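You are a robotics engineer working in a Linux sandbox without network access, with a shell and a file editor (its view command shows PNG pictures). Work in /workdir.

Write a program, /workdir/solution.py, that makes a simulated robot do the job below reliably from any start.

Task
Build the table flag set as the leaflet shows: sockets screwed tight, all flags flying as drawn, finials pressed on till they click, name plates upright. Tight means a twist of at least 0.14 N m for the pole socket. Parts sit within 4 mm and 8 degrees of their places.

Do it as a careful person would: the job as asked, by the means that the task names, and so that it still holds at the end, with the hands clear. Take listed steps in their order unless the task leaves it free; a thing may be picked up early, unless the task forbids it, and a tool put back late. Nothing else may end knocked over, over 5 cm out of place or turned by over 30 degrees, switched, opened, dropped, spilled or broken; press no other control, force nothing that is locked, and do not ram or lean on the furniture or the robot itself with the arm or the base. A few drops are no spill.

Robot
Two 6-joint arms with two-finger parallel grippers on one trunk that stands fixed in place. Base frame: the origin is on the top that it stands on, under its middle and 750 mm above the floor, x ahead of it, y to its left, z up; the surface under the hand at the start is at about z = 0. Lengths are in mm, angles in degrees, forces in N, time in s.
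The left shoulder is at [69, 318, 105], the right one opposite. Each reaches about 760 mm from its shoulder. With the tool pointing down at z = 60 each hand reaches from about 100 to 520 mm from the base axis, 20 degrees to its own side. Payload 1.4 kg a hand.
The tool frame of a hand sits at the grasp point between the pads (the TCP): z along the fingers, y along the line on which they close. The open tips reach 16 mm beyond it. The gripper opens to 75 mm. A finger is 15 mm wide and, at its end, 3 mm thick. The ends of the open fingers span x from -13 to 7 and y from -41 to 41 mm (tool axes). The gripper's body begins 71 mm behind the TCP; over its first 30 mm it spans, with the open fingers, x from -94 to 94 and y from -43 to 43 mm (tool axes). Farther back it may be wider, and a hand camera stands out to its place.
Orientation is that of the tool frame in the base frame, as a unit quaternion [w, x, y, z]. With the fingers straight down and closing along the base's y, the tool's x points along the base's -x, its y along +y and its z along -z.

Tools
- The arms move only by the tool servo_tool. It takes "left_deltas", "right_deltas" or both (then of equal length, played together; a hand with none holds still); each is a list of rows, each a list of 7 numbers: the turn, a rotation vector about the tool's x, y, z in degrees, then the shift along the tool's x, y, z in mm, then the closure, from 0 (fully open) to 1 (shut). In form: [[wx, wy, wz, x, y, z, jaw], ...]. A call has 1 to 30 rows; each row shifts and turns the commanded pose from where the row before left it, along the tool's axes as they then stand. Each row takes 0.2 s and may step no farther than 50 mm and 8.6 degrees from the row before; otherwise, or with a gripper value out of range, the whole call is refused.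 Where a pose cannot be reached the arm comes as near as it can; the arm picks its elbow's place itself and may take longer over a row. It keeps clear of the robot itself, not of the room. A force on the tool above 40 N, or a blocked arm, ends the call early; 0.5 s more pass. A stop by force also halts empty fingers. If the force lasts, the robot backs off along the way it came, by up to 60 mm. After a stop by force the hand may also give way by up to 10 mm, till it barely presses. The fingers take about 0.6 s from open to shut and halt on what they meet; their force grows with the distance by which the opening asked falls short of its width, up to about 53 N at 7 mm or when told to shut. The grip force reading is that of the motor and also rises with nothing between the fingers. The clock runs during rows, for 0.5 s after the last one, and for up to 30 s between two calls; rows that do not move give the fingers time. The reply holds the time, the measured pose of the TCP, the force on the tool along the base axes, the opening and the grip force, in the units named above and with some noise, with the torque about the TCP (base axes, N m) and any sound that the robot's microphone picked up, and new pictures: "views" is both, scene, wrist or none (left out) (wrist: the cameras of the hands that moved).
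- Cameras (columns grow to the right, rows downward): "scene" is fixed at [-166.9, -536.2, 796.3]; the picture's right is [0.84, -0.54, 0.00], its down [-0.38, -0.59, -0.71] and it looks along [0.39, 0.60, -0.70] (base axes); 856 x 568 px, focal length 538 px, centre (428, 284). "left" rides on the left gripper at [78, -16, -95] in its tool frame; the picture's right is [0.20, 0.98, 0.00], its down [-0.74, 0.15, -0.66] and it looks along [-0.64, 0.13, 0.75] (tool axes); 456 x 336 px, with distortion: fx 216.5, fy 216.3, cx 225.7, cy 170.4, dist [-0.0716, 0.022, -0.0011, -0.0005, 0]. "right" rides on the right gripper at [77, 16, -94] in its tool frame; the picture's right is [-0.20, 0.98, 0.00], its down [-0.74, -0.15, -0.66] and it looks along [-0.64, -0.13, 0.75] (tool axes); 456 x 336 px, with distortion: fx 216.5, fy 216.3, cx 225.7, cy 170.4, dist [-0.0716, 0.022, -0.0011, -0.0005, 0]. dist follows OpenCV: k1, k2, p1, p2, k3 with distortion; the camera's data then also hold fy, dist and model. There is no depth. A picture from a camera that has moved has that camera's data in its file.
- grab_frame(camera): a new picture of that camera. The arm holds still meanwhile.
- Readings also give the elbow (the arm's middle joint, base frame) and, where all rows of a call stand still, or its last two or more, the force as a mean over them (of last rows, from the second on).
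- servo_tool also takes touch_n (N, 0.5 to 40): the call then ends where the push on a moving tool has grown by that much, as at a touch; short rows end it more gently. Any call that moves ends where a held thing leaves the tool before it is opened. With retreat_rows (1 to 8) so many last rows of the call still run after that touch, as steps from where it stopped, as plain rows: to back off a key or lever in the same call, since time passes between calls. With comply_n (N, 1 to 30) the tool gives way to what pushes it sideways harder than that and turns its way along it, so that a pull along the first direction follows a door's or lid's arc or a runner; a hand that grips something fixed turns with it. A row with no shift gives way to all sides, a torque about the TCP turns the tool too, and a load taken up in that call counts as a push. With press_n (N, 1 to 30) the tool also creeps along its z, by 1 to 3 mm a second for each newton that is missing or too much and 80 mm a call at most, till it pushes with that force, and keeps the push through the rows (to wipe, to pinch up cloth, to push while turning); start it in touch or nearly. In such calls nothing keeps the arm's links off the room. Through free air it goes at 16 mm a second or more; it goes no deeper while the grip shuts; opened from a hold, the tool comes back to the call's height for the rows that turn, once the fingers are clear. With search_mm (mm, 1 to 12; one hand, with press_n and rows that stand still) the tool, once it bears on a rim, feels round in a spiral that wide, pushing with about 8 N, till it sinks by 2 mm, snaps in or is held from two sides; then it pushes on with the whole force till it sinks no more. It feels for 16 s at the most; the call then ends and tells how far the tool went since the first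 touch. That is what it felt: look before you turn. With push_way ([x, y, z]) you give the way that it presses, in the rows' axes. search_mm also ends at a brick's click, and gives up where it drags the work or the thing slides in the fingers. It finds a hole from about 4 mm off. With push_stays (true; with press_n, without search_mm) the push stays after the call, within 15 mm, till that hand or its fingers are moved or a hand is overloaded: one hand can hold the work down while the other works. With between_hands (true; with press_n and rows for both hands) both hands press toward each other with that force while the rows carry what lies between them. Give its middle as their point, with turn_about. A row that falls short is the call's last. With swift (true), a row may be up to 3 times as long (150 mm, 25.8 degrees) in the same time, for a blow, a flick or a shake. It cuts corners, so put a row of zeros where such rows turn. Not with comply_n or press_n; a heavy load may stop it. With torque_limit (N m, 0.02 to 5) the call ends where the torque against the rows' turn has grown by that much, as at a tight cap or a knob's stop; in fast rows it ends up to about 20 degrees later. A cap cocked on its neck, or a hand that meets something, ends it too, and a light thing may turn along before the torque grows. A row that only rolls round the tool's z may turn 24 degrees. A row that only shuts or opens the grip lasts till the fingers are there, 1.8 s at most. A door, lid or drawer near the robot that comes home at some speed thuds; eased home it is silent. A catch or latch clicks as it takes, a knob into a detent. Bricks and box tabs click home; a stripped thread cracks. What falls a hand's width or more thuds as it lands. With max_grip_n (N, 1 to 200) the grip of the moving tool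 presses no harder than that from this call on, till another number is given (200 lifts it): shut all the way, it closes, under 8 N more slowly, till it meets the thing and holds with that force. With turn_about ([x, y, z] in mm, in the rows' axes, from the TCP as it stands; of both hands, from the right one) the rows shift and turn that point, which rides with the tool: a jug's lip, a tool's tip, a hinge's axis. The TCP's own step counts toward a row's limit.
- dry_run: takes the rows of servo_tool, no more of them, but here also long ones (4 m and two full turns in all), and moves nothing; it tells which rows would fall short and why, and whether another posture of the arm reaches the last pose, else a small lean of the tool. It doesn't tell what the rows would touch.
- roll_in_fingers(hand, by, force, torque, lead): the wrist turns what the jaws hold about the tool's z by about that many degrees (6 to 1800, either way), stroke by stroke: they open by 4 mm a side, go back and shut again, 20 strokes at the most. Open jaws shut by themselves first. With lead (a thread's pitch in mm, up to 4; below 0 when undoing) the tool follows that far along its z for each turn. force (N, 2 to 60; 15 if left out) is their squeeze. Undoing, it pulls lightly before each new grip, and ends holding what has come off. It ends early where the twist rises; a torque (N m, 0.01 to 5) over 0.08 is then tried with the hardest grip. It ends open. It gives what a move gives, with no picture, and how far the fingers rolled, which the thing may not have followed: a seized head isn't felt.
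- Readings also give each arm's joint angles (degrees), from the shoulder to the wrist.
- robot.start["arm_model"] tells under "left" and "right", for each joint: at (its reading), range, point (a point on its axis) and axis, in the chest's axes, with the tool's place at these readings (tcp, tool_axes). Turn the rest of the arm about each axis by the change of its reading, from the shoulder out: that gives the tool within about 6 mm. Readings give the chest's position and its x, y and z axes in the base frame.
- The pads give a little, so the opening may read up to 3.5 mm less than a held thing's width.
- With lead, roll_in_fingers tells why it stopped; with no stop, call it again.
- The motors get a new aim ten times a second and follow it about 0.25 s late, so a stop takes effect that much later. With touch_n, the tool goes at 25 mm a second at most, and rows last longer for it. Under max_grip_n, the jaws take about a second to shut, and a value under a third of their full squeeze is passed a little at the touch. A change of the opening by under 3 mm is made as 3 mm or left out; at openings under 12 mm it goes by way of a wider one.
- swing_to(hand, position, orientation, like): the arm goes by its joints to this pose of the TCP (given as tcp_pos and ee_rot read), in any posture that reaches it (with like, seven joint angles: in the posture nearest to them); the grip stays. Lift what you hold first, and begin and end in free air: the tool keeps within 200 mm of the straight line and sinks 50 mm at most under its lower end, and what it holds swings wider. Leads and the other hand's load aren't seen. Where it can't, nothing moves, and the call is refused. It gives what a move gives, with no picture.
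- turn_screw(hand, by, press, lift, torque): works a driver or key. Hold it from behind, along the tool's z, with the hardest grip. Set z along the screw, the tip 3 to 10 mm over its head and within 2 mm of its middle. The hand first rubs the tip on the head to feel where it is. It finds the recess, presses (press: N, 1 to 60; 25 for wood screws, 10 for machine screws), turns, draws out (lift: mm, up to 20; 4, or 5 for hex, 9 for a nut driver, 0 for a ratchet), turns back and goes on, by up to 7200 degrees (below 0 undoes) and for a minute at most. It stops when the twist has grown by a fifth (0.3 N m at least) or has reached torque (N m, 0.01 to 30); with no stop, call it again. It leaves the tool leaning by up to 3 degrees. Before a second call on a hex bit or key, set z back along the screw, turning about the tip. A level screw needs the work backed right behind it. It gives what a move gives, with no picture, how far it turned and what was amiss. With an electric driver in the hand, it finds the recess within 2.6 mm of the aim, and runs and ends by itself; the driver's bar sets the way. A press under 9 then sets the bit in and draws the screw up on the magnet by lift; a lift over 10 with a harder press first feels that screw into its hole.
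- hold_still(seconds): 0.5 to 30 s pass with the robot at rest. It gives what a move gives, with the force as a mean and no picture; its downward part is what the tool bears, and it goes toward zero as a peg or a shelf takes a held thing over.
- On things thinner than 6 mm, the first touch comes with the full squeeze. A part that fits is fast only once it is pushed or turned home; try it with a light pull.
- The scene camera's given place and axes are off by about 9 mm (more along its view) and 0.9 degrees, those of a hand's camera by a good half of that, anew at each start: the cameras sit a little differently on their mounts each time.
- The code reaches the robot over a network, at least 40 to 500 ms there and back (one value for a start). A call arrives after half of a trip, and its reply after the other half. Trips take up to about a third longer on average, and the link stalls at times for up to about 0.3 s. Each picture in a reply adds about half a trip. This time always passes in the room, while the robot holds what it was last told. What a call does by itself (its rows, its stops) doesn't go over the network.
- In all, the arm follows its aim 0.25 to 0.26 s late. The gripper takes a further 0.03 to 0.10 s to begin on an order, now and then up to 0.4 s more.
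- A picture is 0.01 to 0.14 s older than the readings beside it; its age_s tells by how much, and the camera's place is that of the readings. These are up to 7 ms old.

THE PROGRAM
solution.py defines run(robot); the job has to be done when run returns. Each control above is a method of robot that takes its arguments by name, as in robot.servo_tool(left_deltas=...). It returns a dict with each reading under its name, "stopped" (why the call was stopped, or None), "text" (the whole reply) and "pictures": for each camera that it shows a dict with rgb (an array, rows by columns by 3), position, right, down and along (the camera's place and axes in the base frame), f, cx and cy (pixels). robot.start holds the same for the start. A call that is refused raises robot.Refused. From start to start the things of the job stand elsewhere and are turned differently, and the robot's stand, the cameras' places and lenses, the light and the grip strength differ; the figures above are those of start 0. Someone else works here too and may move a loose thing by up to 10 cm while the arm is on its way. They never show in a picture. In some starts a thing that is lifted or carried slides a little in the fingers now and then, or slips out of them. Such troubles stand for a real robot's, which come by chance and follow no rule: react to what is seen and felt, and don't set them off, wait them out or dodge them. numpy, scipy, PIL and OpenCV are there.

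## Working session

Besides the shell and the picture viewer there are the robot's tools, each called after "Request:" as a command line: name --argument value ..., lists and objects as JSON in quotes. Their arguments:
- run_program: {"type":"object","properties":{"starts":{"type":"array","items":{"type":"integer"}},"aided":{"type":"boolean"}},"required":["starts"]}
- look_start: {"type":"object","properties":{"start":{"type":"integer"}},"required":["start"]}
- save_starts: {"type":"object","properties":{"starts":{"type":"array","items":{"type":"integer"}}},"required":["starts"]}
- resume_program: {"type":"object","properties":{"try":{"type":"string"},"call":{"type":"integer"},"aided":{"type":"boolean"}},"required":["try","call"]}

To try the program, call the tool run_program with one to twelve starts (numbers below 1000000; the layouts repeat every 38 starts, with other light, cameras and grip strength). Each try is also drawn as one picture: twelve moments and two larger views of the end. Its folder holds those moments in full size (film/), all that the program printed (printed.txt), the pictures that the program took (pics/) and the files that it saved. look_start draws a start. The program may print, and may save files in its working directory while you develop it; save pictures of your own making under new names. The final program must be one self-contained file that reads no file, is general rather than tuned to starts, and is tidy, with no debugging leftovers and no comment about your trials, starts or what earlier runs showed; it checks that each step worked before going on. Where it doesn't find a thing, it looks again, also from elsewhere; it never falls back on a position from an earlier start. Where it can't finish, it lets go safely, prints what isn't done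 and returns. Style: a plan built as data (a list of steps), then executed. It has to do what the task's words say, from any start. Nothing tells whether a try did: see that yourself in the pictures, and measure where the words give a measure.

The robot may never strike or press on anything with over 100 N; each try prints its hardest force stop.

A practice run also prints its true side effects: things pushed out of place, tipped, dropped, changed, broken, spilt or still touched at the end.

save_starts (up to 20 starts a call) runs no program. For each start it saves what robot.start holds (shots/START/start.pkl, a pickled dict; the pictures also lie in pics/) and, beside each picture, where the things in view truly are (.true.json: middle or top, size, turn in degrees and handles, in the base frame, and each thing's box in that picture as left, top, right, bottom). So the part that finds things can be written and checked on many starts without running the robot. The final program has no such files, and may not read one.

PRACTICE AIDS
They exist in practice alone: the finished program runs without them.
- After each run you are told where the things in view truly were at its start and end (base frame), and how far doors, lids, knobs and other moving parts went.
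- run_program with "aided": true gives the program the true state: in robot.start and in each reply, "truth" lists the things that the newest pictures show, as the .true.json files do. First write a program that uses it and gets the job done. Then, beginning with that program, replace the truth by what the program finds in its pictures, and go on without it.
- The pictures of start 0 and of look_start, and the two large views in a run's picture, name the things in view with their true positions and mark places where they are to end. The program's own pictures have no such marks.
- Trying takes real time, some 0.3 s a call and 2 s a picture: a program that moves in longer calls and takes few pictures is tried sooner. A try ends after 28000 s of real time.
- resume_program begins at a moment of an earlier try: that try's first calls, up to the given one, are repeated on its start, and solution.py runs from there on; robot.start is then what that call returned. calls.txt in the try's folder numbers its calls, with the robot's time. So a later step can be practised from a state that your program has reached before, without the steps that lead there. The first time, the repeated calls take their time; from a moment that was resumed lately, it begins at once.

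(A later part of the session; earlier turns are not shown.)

```bash
cd /workdir && ls && wc -l src/*.py
```

```text
S.py
__pycache__
ba.py
build.py
cal0.py
dev.py
dv.py
fit.py
kin.py
lg.py
mont.py
old
pics
runs
sfm.py
shapefit.py
shots
show.py
solution.py
src
start0
t10.py
t11.py
t12.py
t13.py
t14.py
t15.py
t16.py
t17.py
t18.py
t3.py
t4.py
t5.py
t6.py
t7.py
t8.py
t9.py
t_finger.py
t_finger2.py
t_post.py
truth.py
v
x1.py
xlib.py
  150 src/a_geometry.py
  143 src/b_shapes.py
   30 src/c_colours.py
  220 src/d_vision.py
  176 src/e_calibration.py
  187 src/f_arm.py
   91 src/g_planning.py
   44 src/h_parts.py
  152 src/h_search.py
  165 src/i_cell.py
  107 src/j_moves.py
   73 src/k_stock.py
 1538 total
```

```bash
cd /workdir && cat src/a_geometry.py src/b_shapes.py src/c_colours.py
```

```text
import copy
import itertools
from dataclasses import dataclass

import cv2
import numpy as np
from scipy import sparse
from scipy.sparse import csgraph
from scipy.spatial import ConvexHull
from scipy.spatial.transform import Rotation

cv2.setNumThreads(1)
X, Y, Z = 0, 1, 2
UP = np.array([0.0, 0.0, 1.0])


class Trouble(Exception):
    """An attempt went wrong in a way that a fresh look and another attempt may mend."""


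# ---------------------------------------------------------------- poses
# Poses are 4 x 4 matrices, in mm and degrees; these helpers also take stacks of them.

def pose(rotation=np.eye(3), position=(0, 0, 0)):
    rotation, position = np.asarray(rotation, float), np.asarray(position, float)
    out = np.zeros(np.broadcast_shapes(rotation.shape[:-2], position.shape[:-1]) + (4, 4))
    out[..., :3, :3], out[..., :3, 3], out[..., 3, 3] = rotation, position, 1
    return out


def shift(x=0.0, y=0.0, z=0.0):
    return pose(position=np.stack(np.broadcast_arrays(x, y, z), -1))


def turn(axis, degrees):
    angle = np.radians(degrees)
    i, j = (axis + 1) % 3, (axis + 2) % 3
    out = np.zeros(np.shape(angle) + (4, 4))
    out[..., i, i] = out[..., j, j] = np.cos(angle)
    out[..., j, i], out[..., i, j] = np.sin(angle), -np.sin(angle)
    out[..., axis, axis] = out[..., 3, 3] = 1
    return out


def twist(vector):
    """The pose made of a shift and a rotation vector."""
    vector = np.asarray(vector, float)
    turns = Rotation.from_rotvec(vector[..., 3:].reshape(-1, 3), degrees=True).as_matrix()
    return pose(turns.reshape(vector.shape[:-1] + (3, 3)), vector[..., :3])


def untwist(T):
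    return np.concatenate([T[..., :3, 3], Rotation.from_matrix(T[..., :3, :3]).as_rotvec(degrees=True)], -1)


def inverse(T):
    back = np.swapaxes(T[..., :3, :3], -1, -2)
    return pose(back, -(back @ T[..., :3, 3:])[..., 0])


def carry(T, points):
    """Points of a pose's own frame, in the frame that the pose is given in."""
    return np.asarray(points, float) @ np.swapaxes(T[..., :3, :3], -1, -2) + T[..., None, :3, 3]


def nudge(T, vector):
    """The pose shifted along the outer axes and turned about them, round its own origin."""
    step = twist(vector)
    return pose(step[..., :3, :3] @ T[..., :3, :3], T[..., :3, 3] + step[..., :3, 3])


def offset(T, origin):
    """The nudge that leads from origin to T."""
    return untwist(pose(T[..., :3, :3] @ np.swapaxes(origin[..., :3, :3], -1, -2), T[..., :3, 3] - origin[..., :3, 3]))


def length(vector):
    return np.linalg.norm(vector, axis=-1)


def unit(vector):
    return vector / np.maximum(length(vector), 1e-9)[..., None]


def wrap(degrees):
    return (degrees + 180) % 360 - 180


def heading(T, axis=X):
    return np.degrees(np.arctan2(T[..., 1, axis], T[..., 0, axis]))


def lean(T):
    """The angle between a pose's z and the vertical."""
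    return np.degrees(np.arccos(np.clip(T[..., 2, 2], -1, 1)))


def grid(*axes):
    """Every combination of the given values, as one flat array per axis."""
    return [a.ravel() for a in np.meshgrid(*axes, indexing="ij")]


# ---------------------------------------------------------------- kinematics

SIDES = {"left": 1, "right": -1}
UPPER_ARM, FOREARM, ELBOW_STEP, WRIST = 264.0, 245.0, 60.0, 74.0
JOINT_AXES = (Z, Y, Y, Y, X, Z)
JOINT_STEPS = (shift(z=105), shift(x=20), shift(z=UPPER_ARM), shift(-ELBOW_STEP, 0, FOREARM), shift(z=WRIST), shift())
TOOL = shift(44, 0, 166.3)
JOINT_LOW = np.array([-148, -88, 2, -88, -82, -118.0])
JOINT_HIGH = np.array([148, 118, 175, 88, 82, 118.0])


def links(root, q, tool=TOOL):
    """The frames of the six links and of the tool, for joint angles q."""
    q, frames, T = np.asarray(q, float), [], root
    for k in range(6):
        T = T @ JOINT_STEPS[k] @ turn(JOINT_AXES[k], q[..., k])
        frames.append(T)
    return np.stack(frames + [T @ tool], -3)


def solve_joints(root, goal, tool=TOOL):
    """The joint angles that give a tool pose, elbow up; NaN where it is too far."""
    T = inverse(root @ JOINT_STEPS[0]) @ goal @ inverse(tool)
    swing = np.arctan2(T[..., 1, 3], T[..., 0, 3])
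    T = turn(Z, -np.degrees(swing)) @ T
    pitch = (np.arctan2(T[..., 0, 2], T[..., 2, 2]) + 1) % (2 * np.pi) - 1
    out = T[..., 0, 3] - JOINT_STEPS[1][0, 3] - WRIST * np.sin(pitch)
    up = T[..., 2, 3] - WRIST * np.cos(pitch)
    a, b = UPPER_ARM, np.hypot(FOREARM, ELBOW_STEP)
    cosine = (out ** 2 + up ** 2 - a ** 2 - b ** 2) / (2 * a * b)
    bend = np.arccos(np.where(np.abs(cosine) < 0.985, cosine, np.nan))
    shoulder = np.arctan2(out, up) - np.arctan2(b * np.sin(bend), a + b * np.cos(bend))
    elbow = bend + np.arctan2(ELBOW_STEP, FOREARM)
    return np.degrees(np.stack([swing, shoulder, elbow, pitch - shoulder - elbow,
                                -np.arcsin(np.clip(T[..., 1, 2], -1, 1)), np.arctan2(T[..., 1, 0], T[..., 1, 1])], -1))


def joint_torques(frames, points, force):
    """The torques (N m) that a force at a point puts on the six joints."""
    axes = np.stack([frames[..., k, :3, axis] for k, axis in enumerate(JOINT_AXES)], -2)
    return (np.cross(points[..., None, :] - frames[..., :6, :3, 3], force) * axes).sum(-1) / 1000


def weight_torques(q):
    frames = links(np.eye(4), q)
    masses = ((1, 1.3, (0, 0, 132)), (2, 0.95, (-30, 0, 122)), (3, 0.46, (0, 0, 37)), (4, 0.35, (0, 0, 0)), (5, 0.75, (5, 0, 65)))
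    return sum(joint_torques(frames, carry(frames[..., link, :, :], [middle])[..., 0, :], -9.81 * mass * UP) * (np.arange(6) <= link)
               for link, mass, middle in masses)


# ---------------------------------------------------------------- shapes

class Solid:
    """A convex piece of a thing, with the colour that the cameras should see on it."""

    def __init__(self, corners, colour=None):
        self.corners, self.colour = np.asarray(corners, float), colour
        planes = ConvexHull(self.corners).equations
        self.planes = planes[np.unique(planes.round(3), axis=0, return_index=True)[1]]
        self.low, self.high = self.corners.min(0), self.corners.max(0)
        self.middle = (self.low + self.high) / 2
        self.radius = length(self.corners - self.middle).max()

    def distance(self, points):
        """The distance of points from the piece, a little short near its edges; below 0 inside."""
        return (points @ self.planes[:, :3].T + self.planes[:, 3]).max(-1)

    def entry(self, eye, rays):
        """How far along each ray the piece begins; infinite where the ray misses it."""
        rate = rays @ self.planes[:, :3].T
        reach = -(self.planes[:, :3] @ eye + self.planes[:, 3]) / np.where(np.abs(rate) < 1e-9, 1e-9, rate)
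        first, last = np.where(rate < 0, reach, 0).max(-1), np.where(rate < 0, np.inf, reach).min(-1)
        return np.where(first < last, first, np.inf)

    def skin(self, count):
        """Points spread over the piece's surface, and their outward normals, each as long as the area it stands for."""
        hull, order = ConvexHull(self.corners), np.arange(count)
        a, b, c = self.corners[hull.simplices].transpose(1, 0, 2)
        areas = np.cumsum(length(np.cross(b - a, c - a))) / 2
        face = np.searchsorted(areas, (order + 0.5) / count * areas[-1])
        out, across = np.sqrt(order * 0.7549 % 1)[:, None], (order * 0.5698 % 1)[:, None]
        points = a[face] + out * (b[face] - a[face] + across * (c[face] - b[face]))
        return points, hull.equations[face, :3] * areas[-1] / count

    def balls(self):
        """Spheres (x, y, z, radius) that fill the piece's box."""
        half = (self.high - self.low) / 2
        radius = half.min()
        spans = [np.linspace(-h + radius, h - radius, int(np.ceil(2 * (h - radius) / max(1.5 * radius, 9) - 0.2)) + 1) for h in half]
        centres = np.column_stack(grid(*spans)) + self.middle
        return np.column_stack([centres, np.full(len(centres), radius)])


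def box(xs, ys, zs, colour=None):
    return Solid(np.column_stack(grid(xs, ys, zs)), colour)


def lathe(profile, colour=None, at=(0, 0)):
    """A round piece from (height, radius) pairs."""
    angles = np.radians(np.arange(0, 360, 20))
    return Solid([(at[0] + 1.01 * r * np.cos(a), at[1] + 1.01 * r * np.sin(a), z) for z, r in profile for a in angles], colour)


class Kind:
    """A sort of thing: its pieces, the colours that give it away, and the ways it may rest, as (roll, pitch)."""

    def __init__(self, name, solids, colours=(), rests=((0, 0),)):
        self.name, self.solids, self.colours = name, solids, colours
        self.corners = np.concatenate([solid.corners for solid in solids])
        self.balls = np.concatenate([solid.balls() for solid in solids])
        self.middle, self.size = (self.corners.min(0) + self.corners.max(0)) / 2, np.ptp(self.corners, axis=0)
        self.rests = np.array([turn(X, roll) @ turn(Y, pitch) @ shift(*-self.middle) for roll, pitch in rests])
        self.rests[:, 2, 3] -= carry(self.rests, self.corners)[..., 2].min(1)
        self.skin = {colour: np.zeros((0, 6)) for colour in colours}
        for solid in solids:
            if solid.colour in colours:
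                points, normals = solid.skin(int(np.clip(solid.radius ** 2 / 25, 60, 900)))
                bare = np.all([other.distance(points + 0.05 * unit(normals)) > 0 for other in solids], 0)
                self.skin[solid.colour] = np.concatenate([self.skin[solid.colour], np.hstack([points, normals])[bare]])
        self.area = sum(length(skin[:, 3:]).sum() for skin in self.skin.values()) / 4


@dataclass(eq=False)
class Thing:
    kind: Kind
    pose: np.ndarray
    score: float = 0.0

    def pieces(self):
        return [(solid, self.pose) for solid in self.kind.solids]

    def bounds(self):
        corners = carry(self.pose, self.kind.corners)
        return corners.min(0), corners.max(0)

    def at(self, *point):
        return carry(self.pose, [point])[0]

    def middle(self):
        return self.at(*self.kind.middle)

    def distance(self, points):
        local = carry(inverse(self.pose), points)
        return np.min([solid.distance(local) for solid in self.kind.solids], 0)


def obstacle(name, solids, at=np.eye(4)):
    return Thing(Kind(name, solids), at)


# ---------------------------------------------------------------- the robot's own shape

OPENING, TIP = 75.0, 15.7
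# A finger's cross-sections in tool axes: z, front x, back x, thickness.
FINGER = np.array([(TIP, 5.8, -5.6, 2.7), (-11.5, 6, -28.5, 7.4), (-38, 6, -47, 18.5), (-50, 6, -90, 23), (-62, 6, -92, 23)])
FINGER_PIECES = {side: [Solid([(x, side * y, z) for z, front, back, thick in FINGER[k:k + 2] for x in (front, back) for y in (0, thick)], "grip")
                        for k in range(4)] for side in (1, -1)}
PALM = box((-94, 13), (-45, 45), (-105, -52))


def finger_balls():
    balls = []
    for z, count in ((14.3, 4), (10, 4), (5, 4), (0, 4), (-6, 5), (-13, 5), (-21, 4), (-30, 4), (-40, 4), (-54, 6)):
        front, back, thick = (np.interp(-z, -FINGER[:, 0], FINGER[:, k]) for k in (1, 2, 3))
        balls += [(x, thick / 2, z, thick / 2) for x in np.linspace(front - thick / 2, back + thick / 2, count)]
    return np.array(balls)


FINGER_BALLS = finger_balls()
FINGER_HULL = np.array([(-5, 0, 0, 22), (-25, 0, -35, 38)])
HAND_BALLS = np.array([(x, y, -73, 14) for x in (-82, -56, -30, -4) for y in (-31, -10, 10, 31)]
                      + [(-83, y, -100, 14) for y in (-25, 0, 25)] + [(-44, 0, z, 32) for z in (-100, -130, -165)]
                      + [(x, 0, -122 + (x + 15) / 8, 13) for x in (-5, 15, 35, 55, 70)])
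LINK_BALLS = (np.array([(0, 0, -75, 50), (5, 0, -35, 46), (20, 0, 0, 48)]),
              np.array([(0, 0, z, 38) for z in (50, 95, 140, 185, 225)] + [(0, 0, 264, 48)]),
              np.array([(-35, 0, 35, 42)] + [(-60, 0, z, 33) for z in (75, 115, 155, 195)] + [(-60, 0, 245, 38)]),
              np.array([(0, 0, 74, 34), (-58, 0, 74, 40), (-45, 0, 35, 30)]))


def moved_balls(T, balls):
    centres = carry(T, balls[:, :3])
    return np.concatenate([centres, np.broadcast_to(balls[:, 3:], centres.shape[:-1] + (1,))], -1)


def gripper_balls(side, width):
    fingers = FINGER_BALLS + (0, width / 2, 0, 0)
    return np.concatenate([fingers, fingers * (1, -1, 1, 1), HAND_BALLS, [(88, -18 * side, -107, 24)]])


def gripper_pieces(tool, width):
    return [(PALM, tool)] + [(piece, tool @ shift(y=side * width / 2)) for side in (1, -1) for piece in FINGER_PIECES[side]]


# ---------------------------------------------------------------- colours

def ramp(value, none, full):
    return np.clip((value - none) / (full - none), 0, 1)


# For each material: its shares of green and blue, and its brightest channel where the table's is 150.
# Each range is given as (too low, low enough, high enough, too high).
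ANY = (-2, -1, 998, 999)
COLOURS = {
    "grip": (ANY, (0.2, 0.26, 0.42, 0.48), (-2, -1, 60, 95)),
    "black": (ANY, (0.15, 0.21, 0.4, 0.46), (-2, -1, 50, 75)),
    "brass": ((0.285, 0.315, 0.42, 0.45), (-2, -1, 0.165, 0.215), (15, 30, 998, 999)),
    "wood": ((0.318, 0.333, 0.362, 0.378), (0.18, 0.21, 0.275, 0.305), (45, 75, 998, 999)),
    "mahogany": ((0.25, 0.275, 0.312, 0.328), (0.13, 0.17, 0.26, 0.295), (20, 35, 125, 160)),
    "red": ((-2, -1, 0.225, 0.27), (-2, -1, 0.25, 0.29), (25, 45, 998, 999)),
    "blue": ((0.22, 0.25, 0.34, 0.37), (0.38, 0.44, 998, 999), (25, 45, 998, 999)),
    "pale": ((0.305, 0.322, 0.35, 0.365), (0.265, 0.3, 0.36, 0.39), (55, 85, 998, 999)),
}


def likeness(rgb, colour):
    """How well balanced RGB values go with a material, from 0 to 1."""
    red, green, blue = (rgb[..., k] + 1 for k in range(3))
    total, result = red + green + blue, 1
    for value, (none, low, high, over) in zip((green / total, blue / total, np.maximum(np.maximum(red, green), blue)), COLOURS[colour]):
        result = result * ramp(value, none, low) * ramp(value, over, high)
    return result
```

```bash
cd /workdir && cat src/d_vision.py src/f_arm.py
```

```text
# ---------------------------------------------------------------- pictures

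FOCAL, CENTRE, FRAME = 240.0, np.array([279.5, 205.5]), (560, 412)


def straighten(picture):
    """A hand camera's picture without its distortion, and which of its pixels are real."""
    lens = np.array([[picture["f"], 0, picture["cx"]], [0, picture.get("fy", picture["f"]), picture["cy"]], [0, 0, 1]])
    ideal = np.array([[FOCAL, 0, CENTRE[0]], [0, FOCAL, CENTRE[1]], [0, 0, 1]])
    u, v = cv2.initUndistortRectifyMap(lens, np.array(picture.get("dist", [0.0] * 5)), None, ideal, FRAME, cv2.CV_32FC1)
    rgb = np.ascontiguousarray(picture["rgb"])
    real = (u > 1) & (u < rgb.shape[1] - 2) & (v > 1) & (v < rgb.shape[0] - 2)
    return cv2.remap(rgb, u, v, cv2.INTER_CUBIC, borderMode=cv2.BORDER_REPLICATE), real


def sample(image, pixels):
    """The image's values at pixels (rows x columns x 2), 0 outside it."""
    return cv2.remap(image, pixels.astype(np.float32), None, cv2.INTER_LINEAR)


def to_pixels(points):
    return np.where(points[..., 2:] > 15, points[..., :2] / np.maximum(points[..., 2:], 15) * FOCAL + CENTRE, -9)


def to_rays(pixels):
    return np.concatenate([(pixels - CENTRE) / FOCAL, np.ones(pixels.shape[:-1] + (1,))], -1)


class View:
    """A picture with the camera's pose and the pieces of the robot that may hide things in it."""

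    def __init__(self, picture):
        self.rgb, self.real = straighten(picture)

    def place(self, tool, camera, gains):
        self.tool, self.camera, self.gains, self.maps = tool, camera, np.float32(gains), {}
        self.covers = gripper_pieces(tool, self.width)
        self.open = np.uint8(255) * self.open_area(2)

    def without(self, things):
        """The same view, with no say about the pixels that these things explain."""
        other = copy.copy(self)
        other.open = np.uint8(255) * self.open_area(1, [piece for thing in things for piece in thing.pieces()]) & self.open
        return other

    def votes(self, colour, pixels):
        """For each pixel a vote from -1 to 1 on the colour, and how much say it has."""
        if colour not in self.maps:
            self.maps[colour] = np.uint8(255 * likeness(self.rgb * self.gains, colour))
        say = sample(self.open, pixels) / np.float32(255)
        return (sample(self.maps[colour], pixels) / np.float32(127.5) - 1) * say, say

    def pixels(self, points):
        return to_pixels(carry(inverse(self.camera), points))

    def shows(self, points):
        """The share of the points that lie in the open part of the picture."""
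        return sample(self.open, self.pixels(points)[None]).mean() / 255

    def paint(self, canvas, solid, T, value=1, corner=(0, 0)):
        """Fills the piece's shape in a canvas whose first pixel is the picture's pixel corner."""
        corners = carry(inverse(self.camera) @ T, solid.corners)
        if corners[:, 2].max() > 25:
            flat = to_pixels(corners if corners[:, 2].min() >= 20 else clip_near(corners)) - corner
            cv2.fillConvexPoly(canvas, cv2.convexHull(np.round(flat * 8).astype(np.int32)), value, shift=3)

    def open_area(self, margin, blockers=()):
        """The pixels that show the room, at least margin from the robot and the blockers."""
        hidden = (~self.real).astype(np.uint8)
        for solid, T in self.covers + list(blockers):
            self.paint(hidden, solid, T)
        return cv2.dilate(hidden, np.ones((2 * margin + 1,) * 2, np.uint8)) == 0

    def depth(self, rays, blockers=()):
        """The depth at which each ray meets the robot or one of the blockers, given as (solid, pose)."""
        nearest = np.full(rays.shape[:-1], np.inf)
        ways = unit(rays.reshape(-1, 3))
        for solid, T in self.covers + list(blockers):
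            eye = inverse(T) @ self.camera
            towards = (solid.middle - eye[:3, 3]) @ eye[:3, :3]
            if (ways @ towards).max() > np.sqrt(max(towards @ towards - solid.radius ** 2, 0)) - 1e-6 or length(towards) < solid.radius:
                nearest = np.minimum(nearest, solid.entry(eye[:3, 3], rays @ eye[:3, :3].T))
        return nearest


@dataclass
class Outline:
    """Points on a thing's outline in one view, and the picture's edges that lie across each."""
    points: np.ndarray
    pixels: np.ndarray
    normals: np.ndarray
    piece: np.ndarray
    edges: np.ndarray = None
    strengths: np.ndarray = None


def trace(solids, T, view, blockers):
    """The part of the outline of solids at pose T that the view can show."""
    to_camera = inverse(view.camera) @ T
    found = []
    for index, solid in enumerate(solids):
        corners = carry(to_camera, solid.corners)
        if solid.colour is None or corners[:, 2].max() < 25:
            continue
        if corners[:, 2].min() < 20:
            corners = clip_near(corners)
        ring = corners[cv2.convexHull(to_pixels(corners).astype(np.float32), returnPoints=False)[:, 0]]
        flat = to_pixels(ring)
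        sides = np.roll(flat, -1, 0) - flat
        ends = np.cumsum(length(sides))
        along = np.arange(0.7, ends[-1], np.clip(ends[-1] / 60, 1.5, 7))
        side = np.searchsorted(ends, along)
        share = (1 - (ends[side] - along) / length(sides[side]))[:, None]
        pixels = flat[side] + share * sides[side]
        depth = 1 / ((1 - share) / ring[side, 2:] + share / np.roll(ring, -1, 0)[side, 2:])
        found.append(np.column_stack([pixels, depth, unit(sides[side])[:, ::-1] * (1, -1), np.full(len(side), index)]))
    found = np.concatenate(found + [np.zeros((0, 6))])
    found = found[(np.abs(found[:, :2] - CENTRE) < CENTRE - 3).all(1)]
    found = found[view.real[found[:, 1].astype(int), found[:, 0].astype(int)]]
    pixels, depth, normals, piece = found[:, :2], found[:, 2], found[:, 3:5], found[:, 5].astype(int)
    rays = to_rays(np.stack([pixels + 2.5 * normals, pixels - 2.5 * normals, pixels + 0.8 * normals]))
    keep = np.ones(len(found), bool)
    eye = inverse(to_camera)
    for index, solid in enumerate(solids):
        alike = np.array([other.colour == solid.colour for other in solids])[piece]
        keep &= (solid.entry(eye[:3, 3], rays[2] @ eye[:3, :3].T) >= np.where(alike, np.inf, depth - 0.5)) | (piece == index)
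    if keep.any():
        keep &= (view.depth(rays[:2], blockers) > depth - 2).all(0)
    return Outline(carry(eye, rays_at(pixels, depth)[keep]), pixels[keep], normals[keep], piece[keep])


def rays_at(pixels, depth):
    return to_rays(pixels) * depth[:, None]


def clip_near(corners, near=20.0):
    """The corners of what is left of a convex piece beyond the camera's near plane."""
    front, behind = corners[corners[:, 2] >= near][:, None], corners[corners[:, 2] < near][None]
    cuts = front + (behind - front) * (front[..., 2:] - near) / (front[..., 2:] - behind[..., 2:])
    return np.concatenate([front[:, 0], cuts.reshape(-1, 3)])


def find_edges(outline, solids, view, reach):
    """Notes the four likeliest edges across each outline point, weighed by the colours beside them."""
    steps = np.arange(-reach - 3, reach + 3.1, 0.5)
    across = outline.pixels[:, None] + outline.normals[:, None] * steps[:, None]
    along = outline.normals[:, None, ::-1] * (0.8, -0.8)
    profile = sum(sample(view.rgb, across + k * along).astype(np.float32) for k in (-1, 0, 1)) / 3
    slope = length(profile[:, 7:-5] - profile[:, 5:-7])
    level = length(profile[:, 6:-6]) + 60
    strength = slope / (slope + 0.06 * level)
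    colours = np.array([solid.colour or "" for solid in solids])[outline.piece]
    for colour in set(colours) & set(COLOURS):
        rows = colours == colour
        share = likeness(profile[rows] * view.gains, colour)
        inside, outside = np.maximum(share[:, :-12], share[:, 3:-9]), (share[:, 12:] + share[:, 10:-2]) / 2
        strength[rows] *= (0.12 + 0.88 * inside) * (1 - (0 if colour == "pale" else 0.8) * outside)
    before, here, after = slope[:, :-2], slope[:, 1:-1], slope[:, 2:]
    peaks = np.where((here > before) & (here >= after), strength[:, 1:-1], 0)
    places = steps[7:-7] + 0.25 * (before - after) / np.minimum(before + after - 2 * here, -1e-6)
    best = np.argsort(-peaks, 1)[:, :4]
    outline.strengths = np.take_along_axis(peaks, best, 1)
    outline.edges = np.where(outline.strengths > 0, np.take_along_axis(places, best, 1), 0)


def outline_motion(outline, T, view):
    """How far each outline point moves across its edge (pixels) for each part of a nudge of T."""
    world = carry(T, outline.points)
    local = carry(inverse(view.camera), world)
    pull = np.column_stack([outline.normals, -(outline.normals * local[:, :2]).sum(1) / local[:, 2]])
    pull = (pull * FOCAL / local[:, 2:]) @ view.camera[:3, :3].T
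    return np.column_stack([pull, np.radians(np.cross(world - T[:3, 3], pull))])


@dataclass
class Fit:
    pose: np.ndarray
    support: float = 0.0
    count: int = 0
    spread: np.ndarray = None


def fit_outline(solids, start, views, slack, blockers=(), reaches=(6, 3, 2), prior=None, sway=0.6):
    """Moves solids from the start pose till their outline lies on the pictures' edges.

    slack is how far (mm and degrees, outer axes) the pose may be from the prior, sway how far (mm) each camera
    may be from its place. The fit's support is the share of the outline that lies on an edge."""
    T, prior = start, start if prior is None else prior
    weights = np.concatenate([1 / np.asarray(slack, float) ** 2, np.full(3 * len(views), 1 / sway ** 2)])
    state, result = np.zeros(len(weights)), Fit(start, spread=np.asarray(slack, float))
    for reach in reaches:
        rows, edges, strengths = [], [], []
        for k, view in enumerate(views):
            outline = trace(solids, T, view, blockers)
            if len(outline.points) < 4:
                continue
            find_edges(outline, solids, view, reach + (1 if len(views) > 1 else 0))
            motion = outline_motion(outline, T, view)
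            rows.append(np.zeros((len(motion), len(weights))))
            rows[-1][:, :6], rows[-1][:, 6 + 3 * k:9 + 3 * k] = motion, motion[:, :3]
            edges.append(outline.edges)
            strengths.append(outline.strengths)
        if not rows:
            return Fit(T, spread=result.spread)
        rows, edges, strengths = map(np.concatenate, (rows, edges, strengths))
        away = np.concatenate([offset(T, prior), np.zeros(3 * len(views))])
        state[:6] = 0
        for blur in np.geomspace(reach / 1.6, max(0.45, reach / 5), 6):
            belief = strengths * np.exp(-0.5 * ((edges - (rows @ state)[:, None]) / blur) ** 2)
            trust = belief.sum(1) / (belief.sum(1) + 0.15)
            target = (belief * edges).sum(1) / (belief.sum(1) + 1e-9)
            weighted = rows.T * (trust / (1.5 * blur) ** 2)
            normal = weighted @ rows + np.diag(weights)
            state = np.linalg.solve(normal, weighted @ target - weights * away)
        T = nudge(T, state[:6])
        close = (strengths * np.exp(-0.5 * ((edges - (rows @ state)[:, None]) / 0.8) ** 2)).max(1)
        result = Fit(T, float(np.minimum(close / 0.45, 1).mean()), len(rows), np.sqrt(np.diag(np.linalg.inv(normal))[:6]))
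    return result


# ---------------------------------------------------------------- the arms

STIFFNESS = np.radians([80, 80, 80, 10, 10, 10])  # N m per degree
FRICTION = np.array([0.3, 0.55, 0.45, 0.5, 0.5, 0.4])  # degrees that a joint trails its aim
SHAKE = np.array([0.35, 0.65, -0.45, -0.5, -0.55, 0.45])
ROW_MM, ROW_DEGREES = 48.0, 8.3


def eased(count):
    """Shares of a way, from its first step to its end, that begin and end gently."""
    steps = np.minimum(1, np.minimum(np.arange(count) + 0.8, np.arange(count)[::-1] * 0.8 + 0.3) / 2.2)
    return np.cumsum(steps) / steps.sum()


class Arm:
    """One arm. It is told true poses; it turns them into what the motors must read, and leads their friction."""

    def __init__(self, robot, name):
        self.robot, self.name, self.side = robot, name, SIDES[name]
        self.stated_root = shift(60, 300 * self.side)
        self.build = Build(self.side, np.eye(4))
        self.gains = np.ones(3)
        self.held, self.grasp = None, None
        self.opening = OPENING
        self.way = np.zeros(6)
        self.leads = np.array([-FRICTION, FRICTION])
        self.take_readings(robot.start)
        self.aim, self.aim_known = self.read.copy(), False

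    def take_readings(self, reply):
        self.reply = reply
        angles, mirror = reply[f"{self.name}_joint angles"], -self.side
        read = np.array([mirror * angles[0], angles[1], angles[3], angles[4], mirror * (angles[5] - 90), mirror * angles[6]])
        frames = links(self.stated_root, read)
        rates = np.radians(1000 * np.array([joint_torques(frames, frames[6, :3, 3], way) for way in np.eye(3)]))
        miss = reply[f"{self.name}_tcp_pos"] - frames[6, :3, 3]
        self.read = read + rates.T @ np.linalg.solve(rates @ rates.T + 12 * np.eye(3), miss)
        if self.held is not None:
            self.held.pose = self.tool @ inverse(self.grasp)
        self.width, self.force = reply[f"{self.name}_gripper_width"], np.array(reply[f"{self.name}_wrist_force"])

    @property
    def joints(self):
        return self.build.true_joints(self.read, self.way)

    @property
    def tool(self):
        return self.frames(self.joints)[6]

    def frames(self, q):
        return links(self.build.root, q, self.build.tool)

    def solve(self, tool):
        return solve_joints(self.build.root, tool, self.build.tool)

    def leeway(self, q):
        """Degrees left to the nearest joint limit; far below 0 where there is no posture."""
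        read = q - self.build.zero
        return np.nan_to_num(np.minimum(read - JOINT_LOW, JOINT_HIGH - read).min(-1), nan=-99)

    def rows(self, aims):
        """Servo rows that take the commanded pose through these joint aims."""
        rows, jaw = [], float(np.clip(1 - self.opening / OPENING, 0, 1))
        for aim in np.clip(aims, JOINT_LOW + 0.3, JOINT_HIGH - 0.3):
            for count in itertools.count(1):
                tools = links(self.stated_root, np.linspace(self.aim, aim, count + 1))[:, 6]
                steps = untwist(inverse(tools[:-1]) @ tools[1:])
                if length(steps[:, :3]).max() < ROW_MM and length(steps[:, 3:]).max() < ROW_DEGREES:
                    break
            rows += [[*map(float, step[3:]), *map(float, step[:3]), jaw] for step in steps]
            self.aim = aim
        return rows

    def servo(self, aims, **options):
        rows = self.rows(aims)
        for first in range(0, len(rows), 30):
            self.take_readings(self.robot.servo_tool(**{f"{self.name}_deltas": rows[first:first + 30]}, **options))
            if self.reply["stopped"]:
                self.lose_aim()
                raise Trouble(f"the {self.name} arm was stopped: {self.reply['stopped']}")

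    def lose_aim(self):
        self.aim, self.aim_known = self.read + self.leads.mean(0), False

    def renew_aim(self):
        """Sets the commanded pose afresh, so that it is known again. Only for use in free air."""
        aim = np.clip(self.read, JOINT_LOW + 1, JOINT_HIGH - 1)
        tool, mirror = links(self.stated_root, aim)[6], -self.side
        like = [mirror * aim[0], aim[1], 0, aim[2], aim[3], mirror * aim[4] + 90, mirror * aim[5]]
        self.take_readings(self.robot.swing_to(hand=self.name, position=tool[:3, 3].tolist(), like=[float(a) for a in like],
                                               orientation=np.roll(Rotation.from_matrix(tool[:3, :3]).as_quat(), 1).tolist()))
        self.aim, self.aim_known = aim, True

    def follow(self, path, free=True, extra=0.0):
        """Moves through true joint angles, a row for each. In free air the arm learns how far its joints trail."""
        last, before, way, aims = self.joints, self.read, self.way, []
        going = np.zeros(6, bool)
        for q in path:
            stepping = np.abs(q - last) > 0.035
            way, last, going = np.where(stepping, np.sign(q - last), way), np.where(stepping, q, last), going | stepping
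            aims.append(np.where(going, self.build.read_joints(q, way) + np.where(way > 0, self.leads[1], self.leads[0]), self.aim))
        self.servo(np.array(aims) + extra)
        moved = np.abs(self.read - before) > 0.1
        self.way = np.where(going & (moved | (len(path) > 3)), way, self.way)
        if free:
            surprise = np.where(going & moved, self.aim - self.read - np.where(way > 0, self.leads[1], self.leads[0]), 0)
            if np.abs(surprise).max() > 3:
                self.lose_aim()
            else:
                self.leads = self.leads + surprise * np.where([way < 0, way > 0], 0.7, 0.5)

    def travel(self, stops):
        """Moves in straight lines of the joints through the given postures."""
        path, last = [], self.joints
        for stop in stops:
            tools = self.frames(np.linspace(last, stop, 8))[:, 6]
            steps = untwist(inverse(tools[:-1]) @ tools[1:])
            rows = max(7 * length(steps[:, :3]).max() / 44, 7 * length(steps[:, 3:]).max() / 7.6, np.abs(stop - last).max() / 7)
            path += list(last + (stop - last) * eased(int(rows) + 4)[:, None])
            last = stop
        self.follow(path)

    def line(self, start, goal, shares):
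        path = self.solve(nudge(start, offset(goal, start) * np.asarray(shares)[:, None]))
        if self.leeway(path).min() < -1.5:
            raise Trouble(f"the {self.name} arm can't reach that far")
        return path

    def glide(self, goal, step=10.0, free=True):
        """Moves the tool in a straight line, by at most step mm a row."""
        way = offset(goal, self.tool)
        count = int(max(length(way[:3]), 2.5 * length(way[3:])) / step + 2.5)
        self.follow(self.line(self.tool, goal, eased(count)), free)

    def miss(self, goal):
        """How far the tool is from a pose, counting a turn as it shows 40 mm from the fingers."""
        way = offset(goal, self.tool)
        return float(np.hypot(length(way[:3]), np.radians(length(way[3:])) * 40))

    def settle(self, goal, within=0.8, tries=3):
        """Brings the tool to a pose in free air, shaking the joints loose from their friction."""
        wanted, lead = self.build.read_joints(self.line(self.tool, goal, [1])[0], 0), self.leads.mean(0)
        for _ in range(tries):
            if self.miss(goal) < within:
                break
            self.servo(wanted + lead + np.outer((1.5, -1.1, 0.7, -0.3, 0), SHAKE))
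            self.way, lead = np.zeros(6), lead + 0.8 * (wanted - self.read)
            self.leads = self.leads + 0.6 * (lead - self.leads.mean(0))

    def creep(self, goal, within=0.8, tries=2, free=True):
        """Mends what is left of a miss without shaking."""
        for _ in range(tries):
            if self.miss(goal) > within:
                self.follow(self.line(self.tool, goal, [1, 1]), free)

    def set_opening(self, opening, **options):
        self.opening = opening
        self.servo([self.aim] * 2, **options)

    def look(self):
        """A new picture from this hand, at rest."""
        self.servo([self.aim], views="wrist")
        pictures = self.reply.get("pictures") or {}
        if self.name not in pictures:
            pictures = self.robot.grab_frame(camera=self.name)["pictures"]
        view = View(pictures[self.name])
        view.side, view.read, view.way, view.width = self.side, self.read, self.way, self.width
        return self.place_view(view)

    def place_view(self, view):
        tool = self.frames(self.build.true_joints(view.read, view.way))[6]
        view.place(tool, tool @ self.build.camera, self.gains)
        return view

    def body(self, q):
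        """The balls of the arm's links, without the gripper."""
        frames = self.frames(q)
        return np.concatenate([moved_balls(frames[..., k, :, :], balls) for k, balls in enumerate(LINK_BALLS)], -2)

    def hand(self, width, load=True):
        """The balls of the gripper and of what it holds, in tool axes."""
        balls = gripper_balls(self.side, width)
        if load and self.held is not None:
            balls = np.concatenate([balls, moved_balls(inverse(self.grasp), self.held.kind.balls)])
        return balls
```

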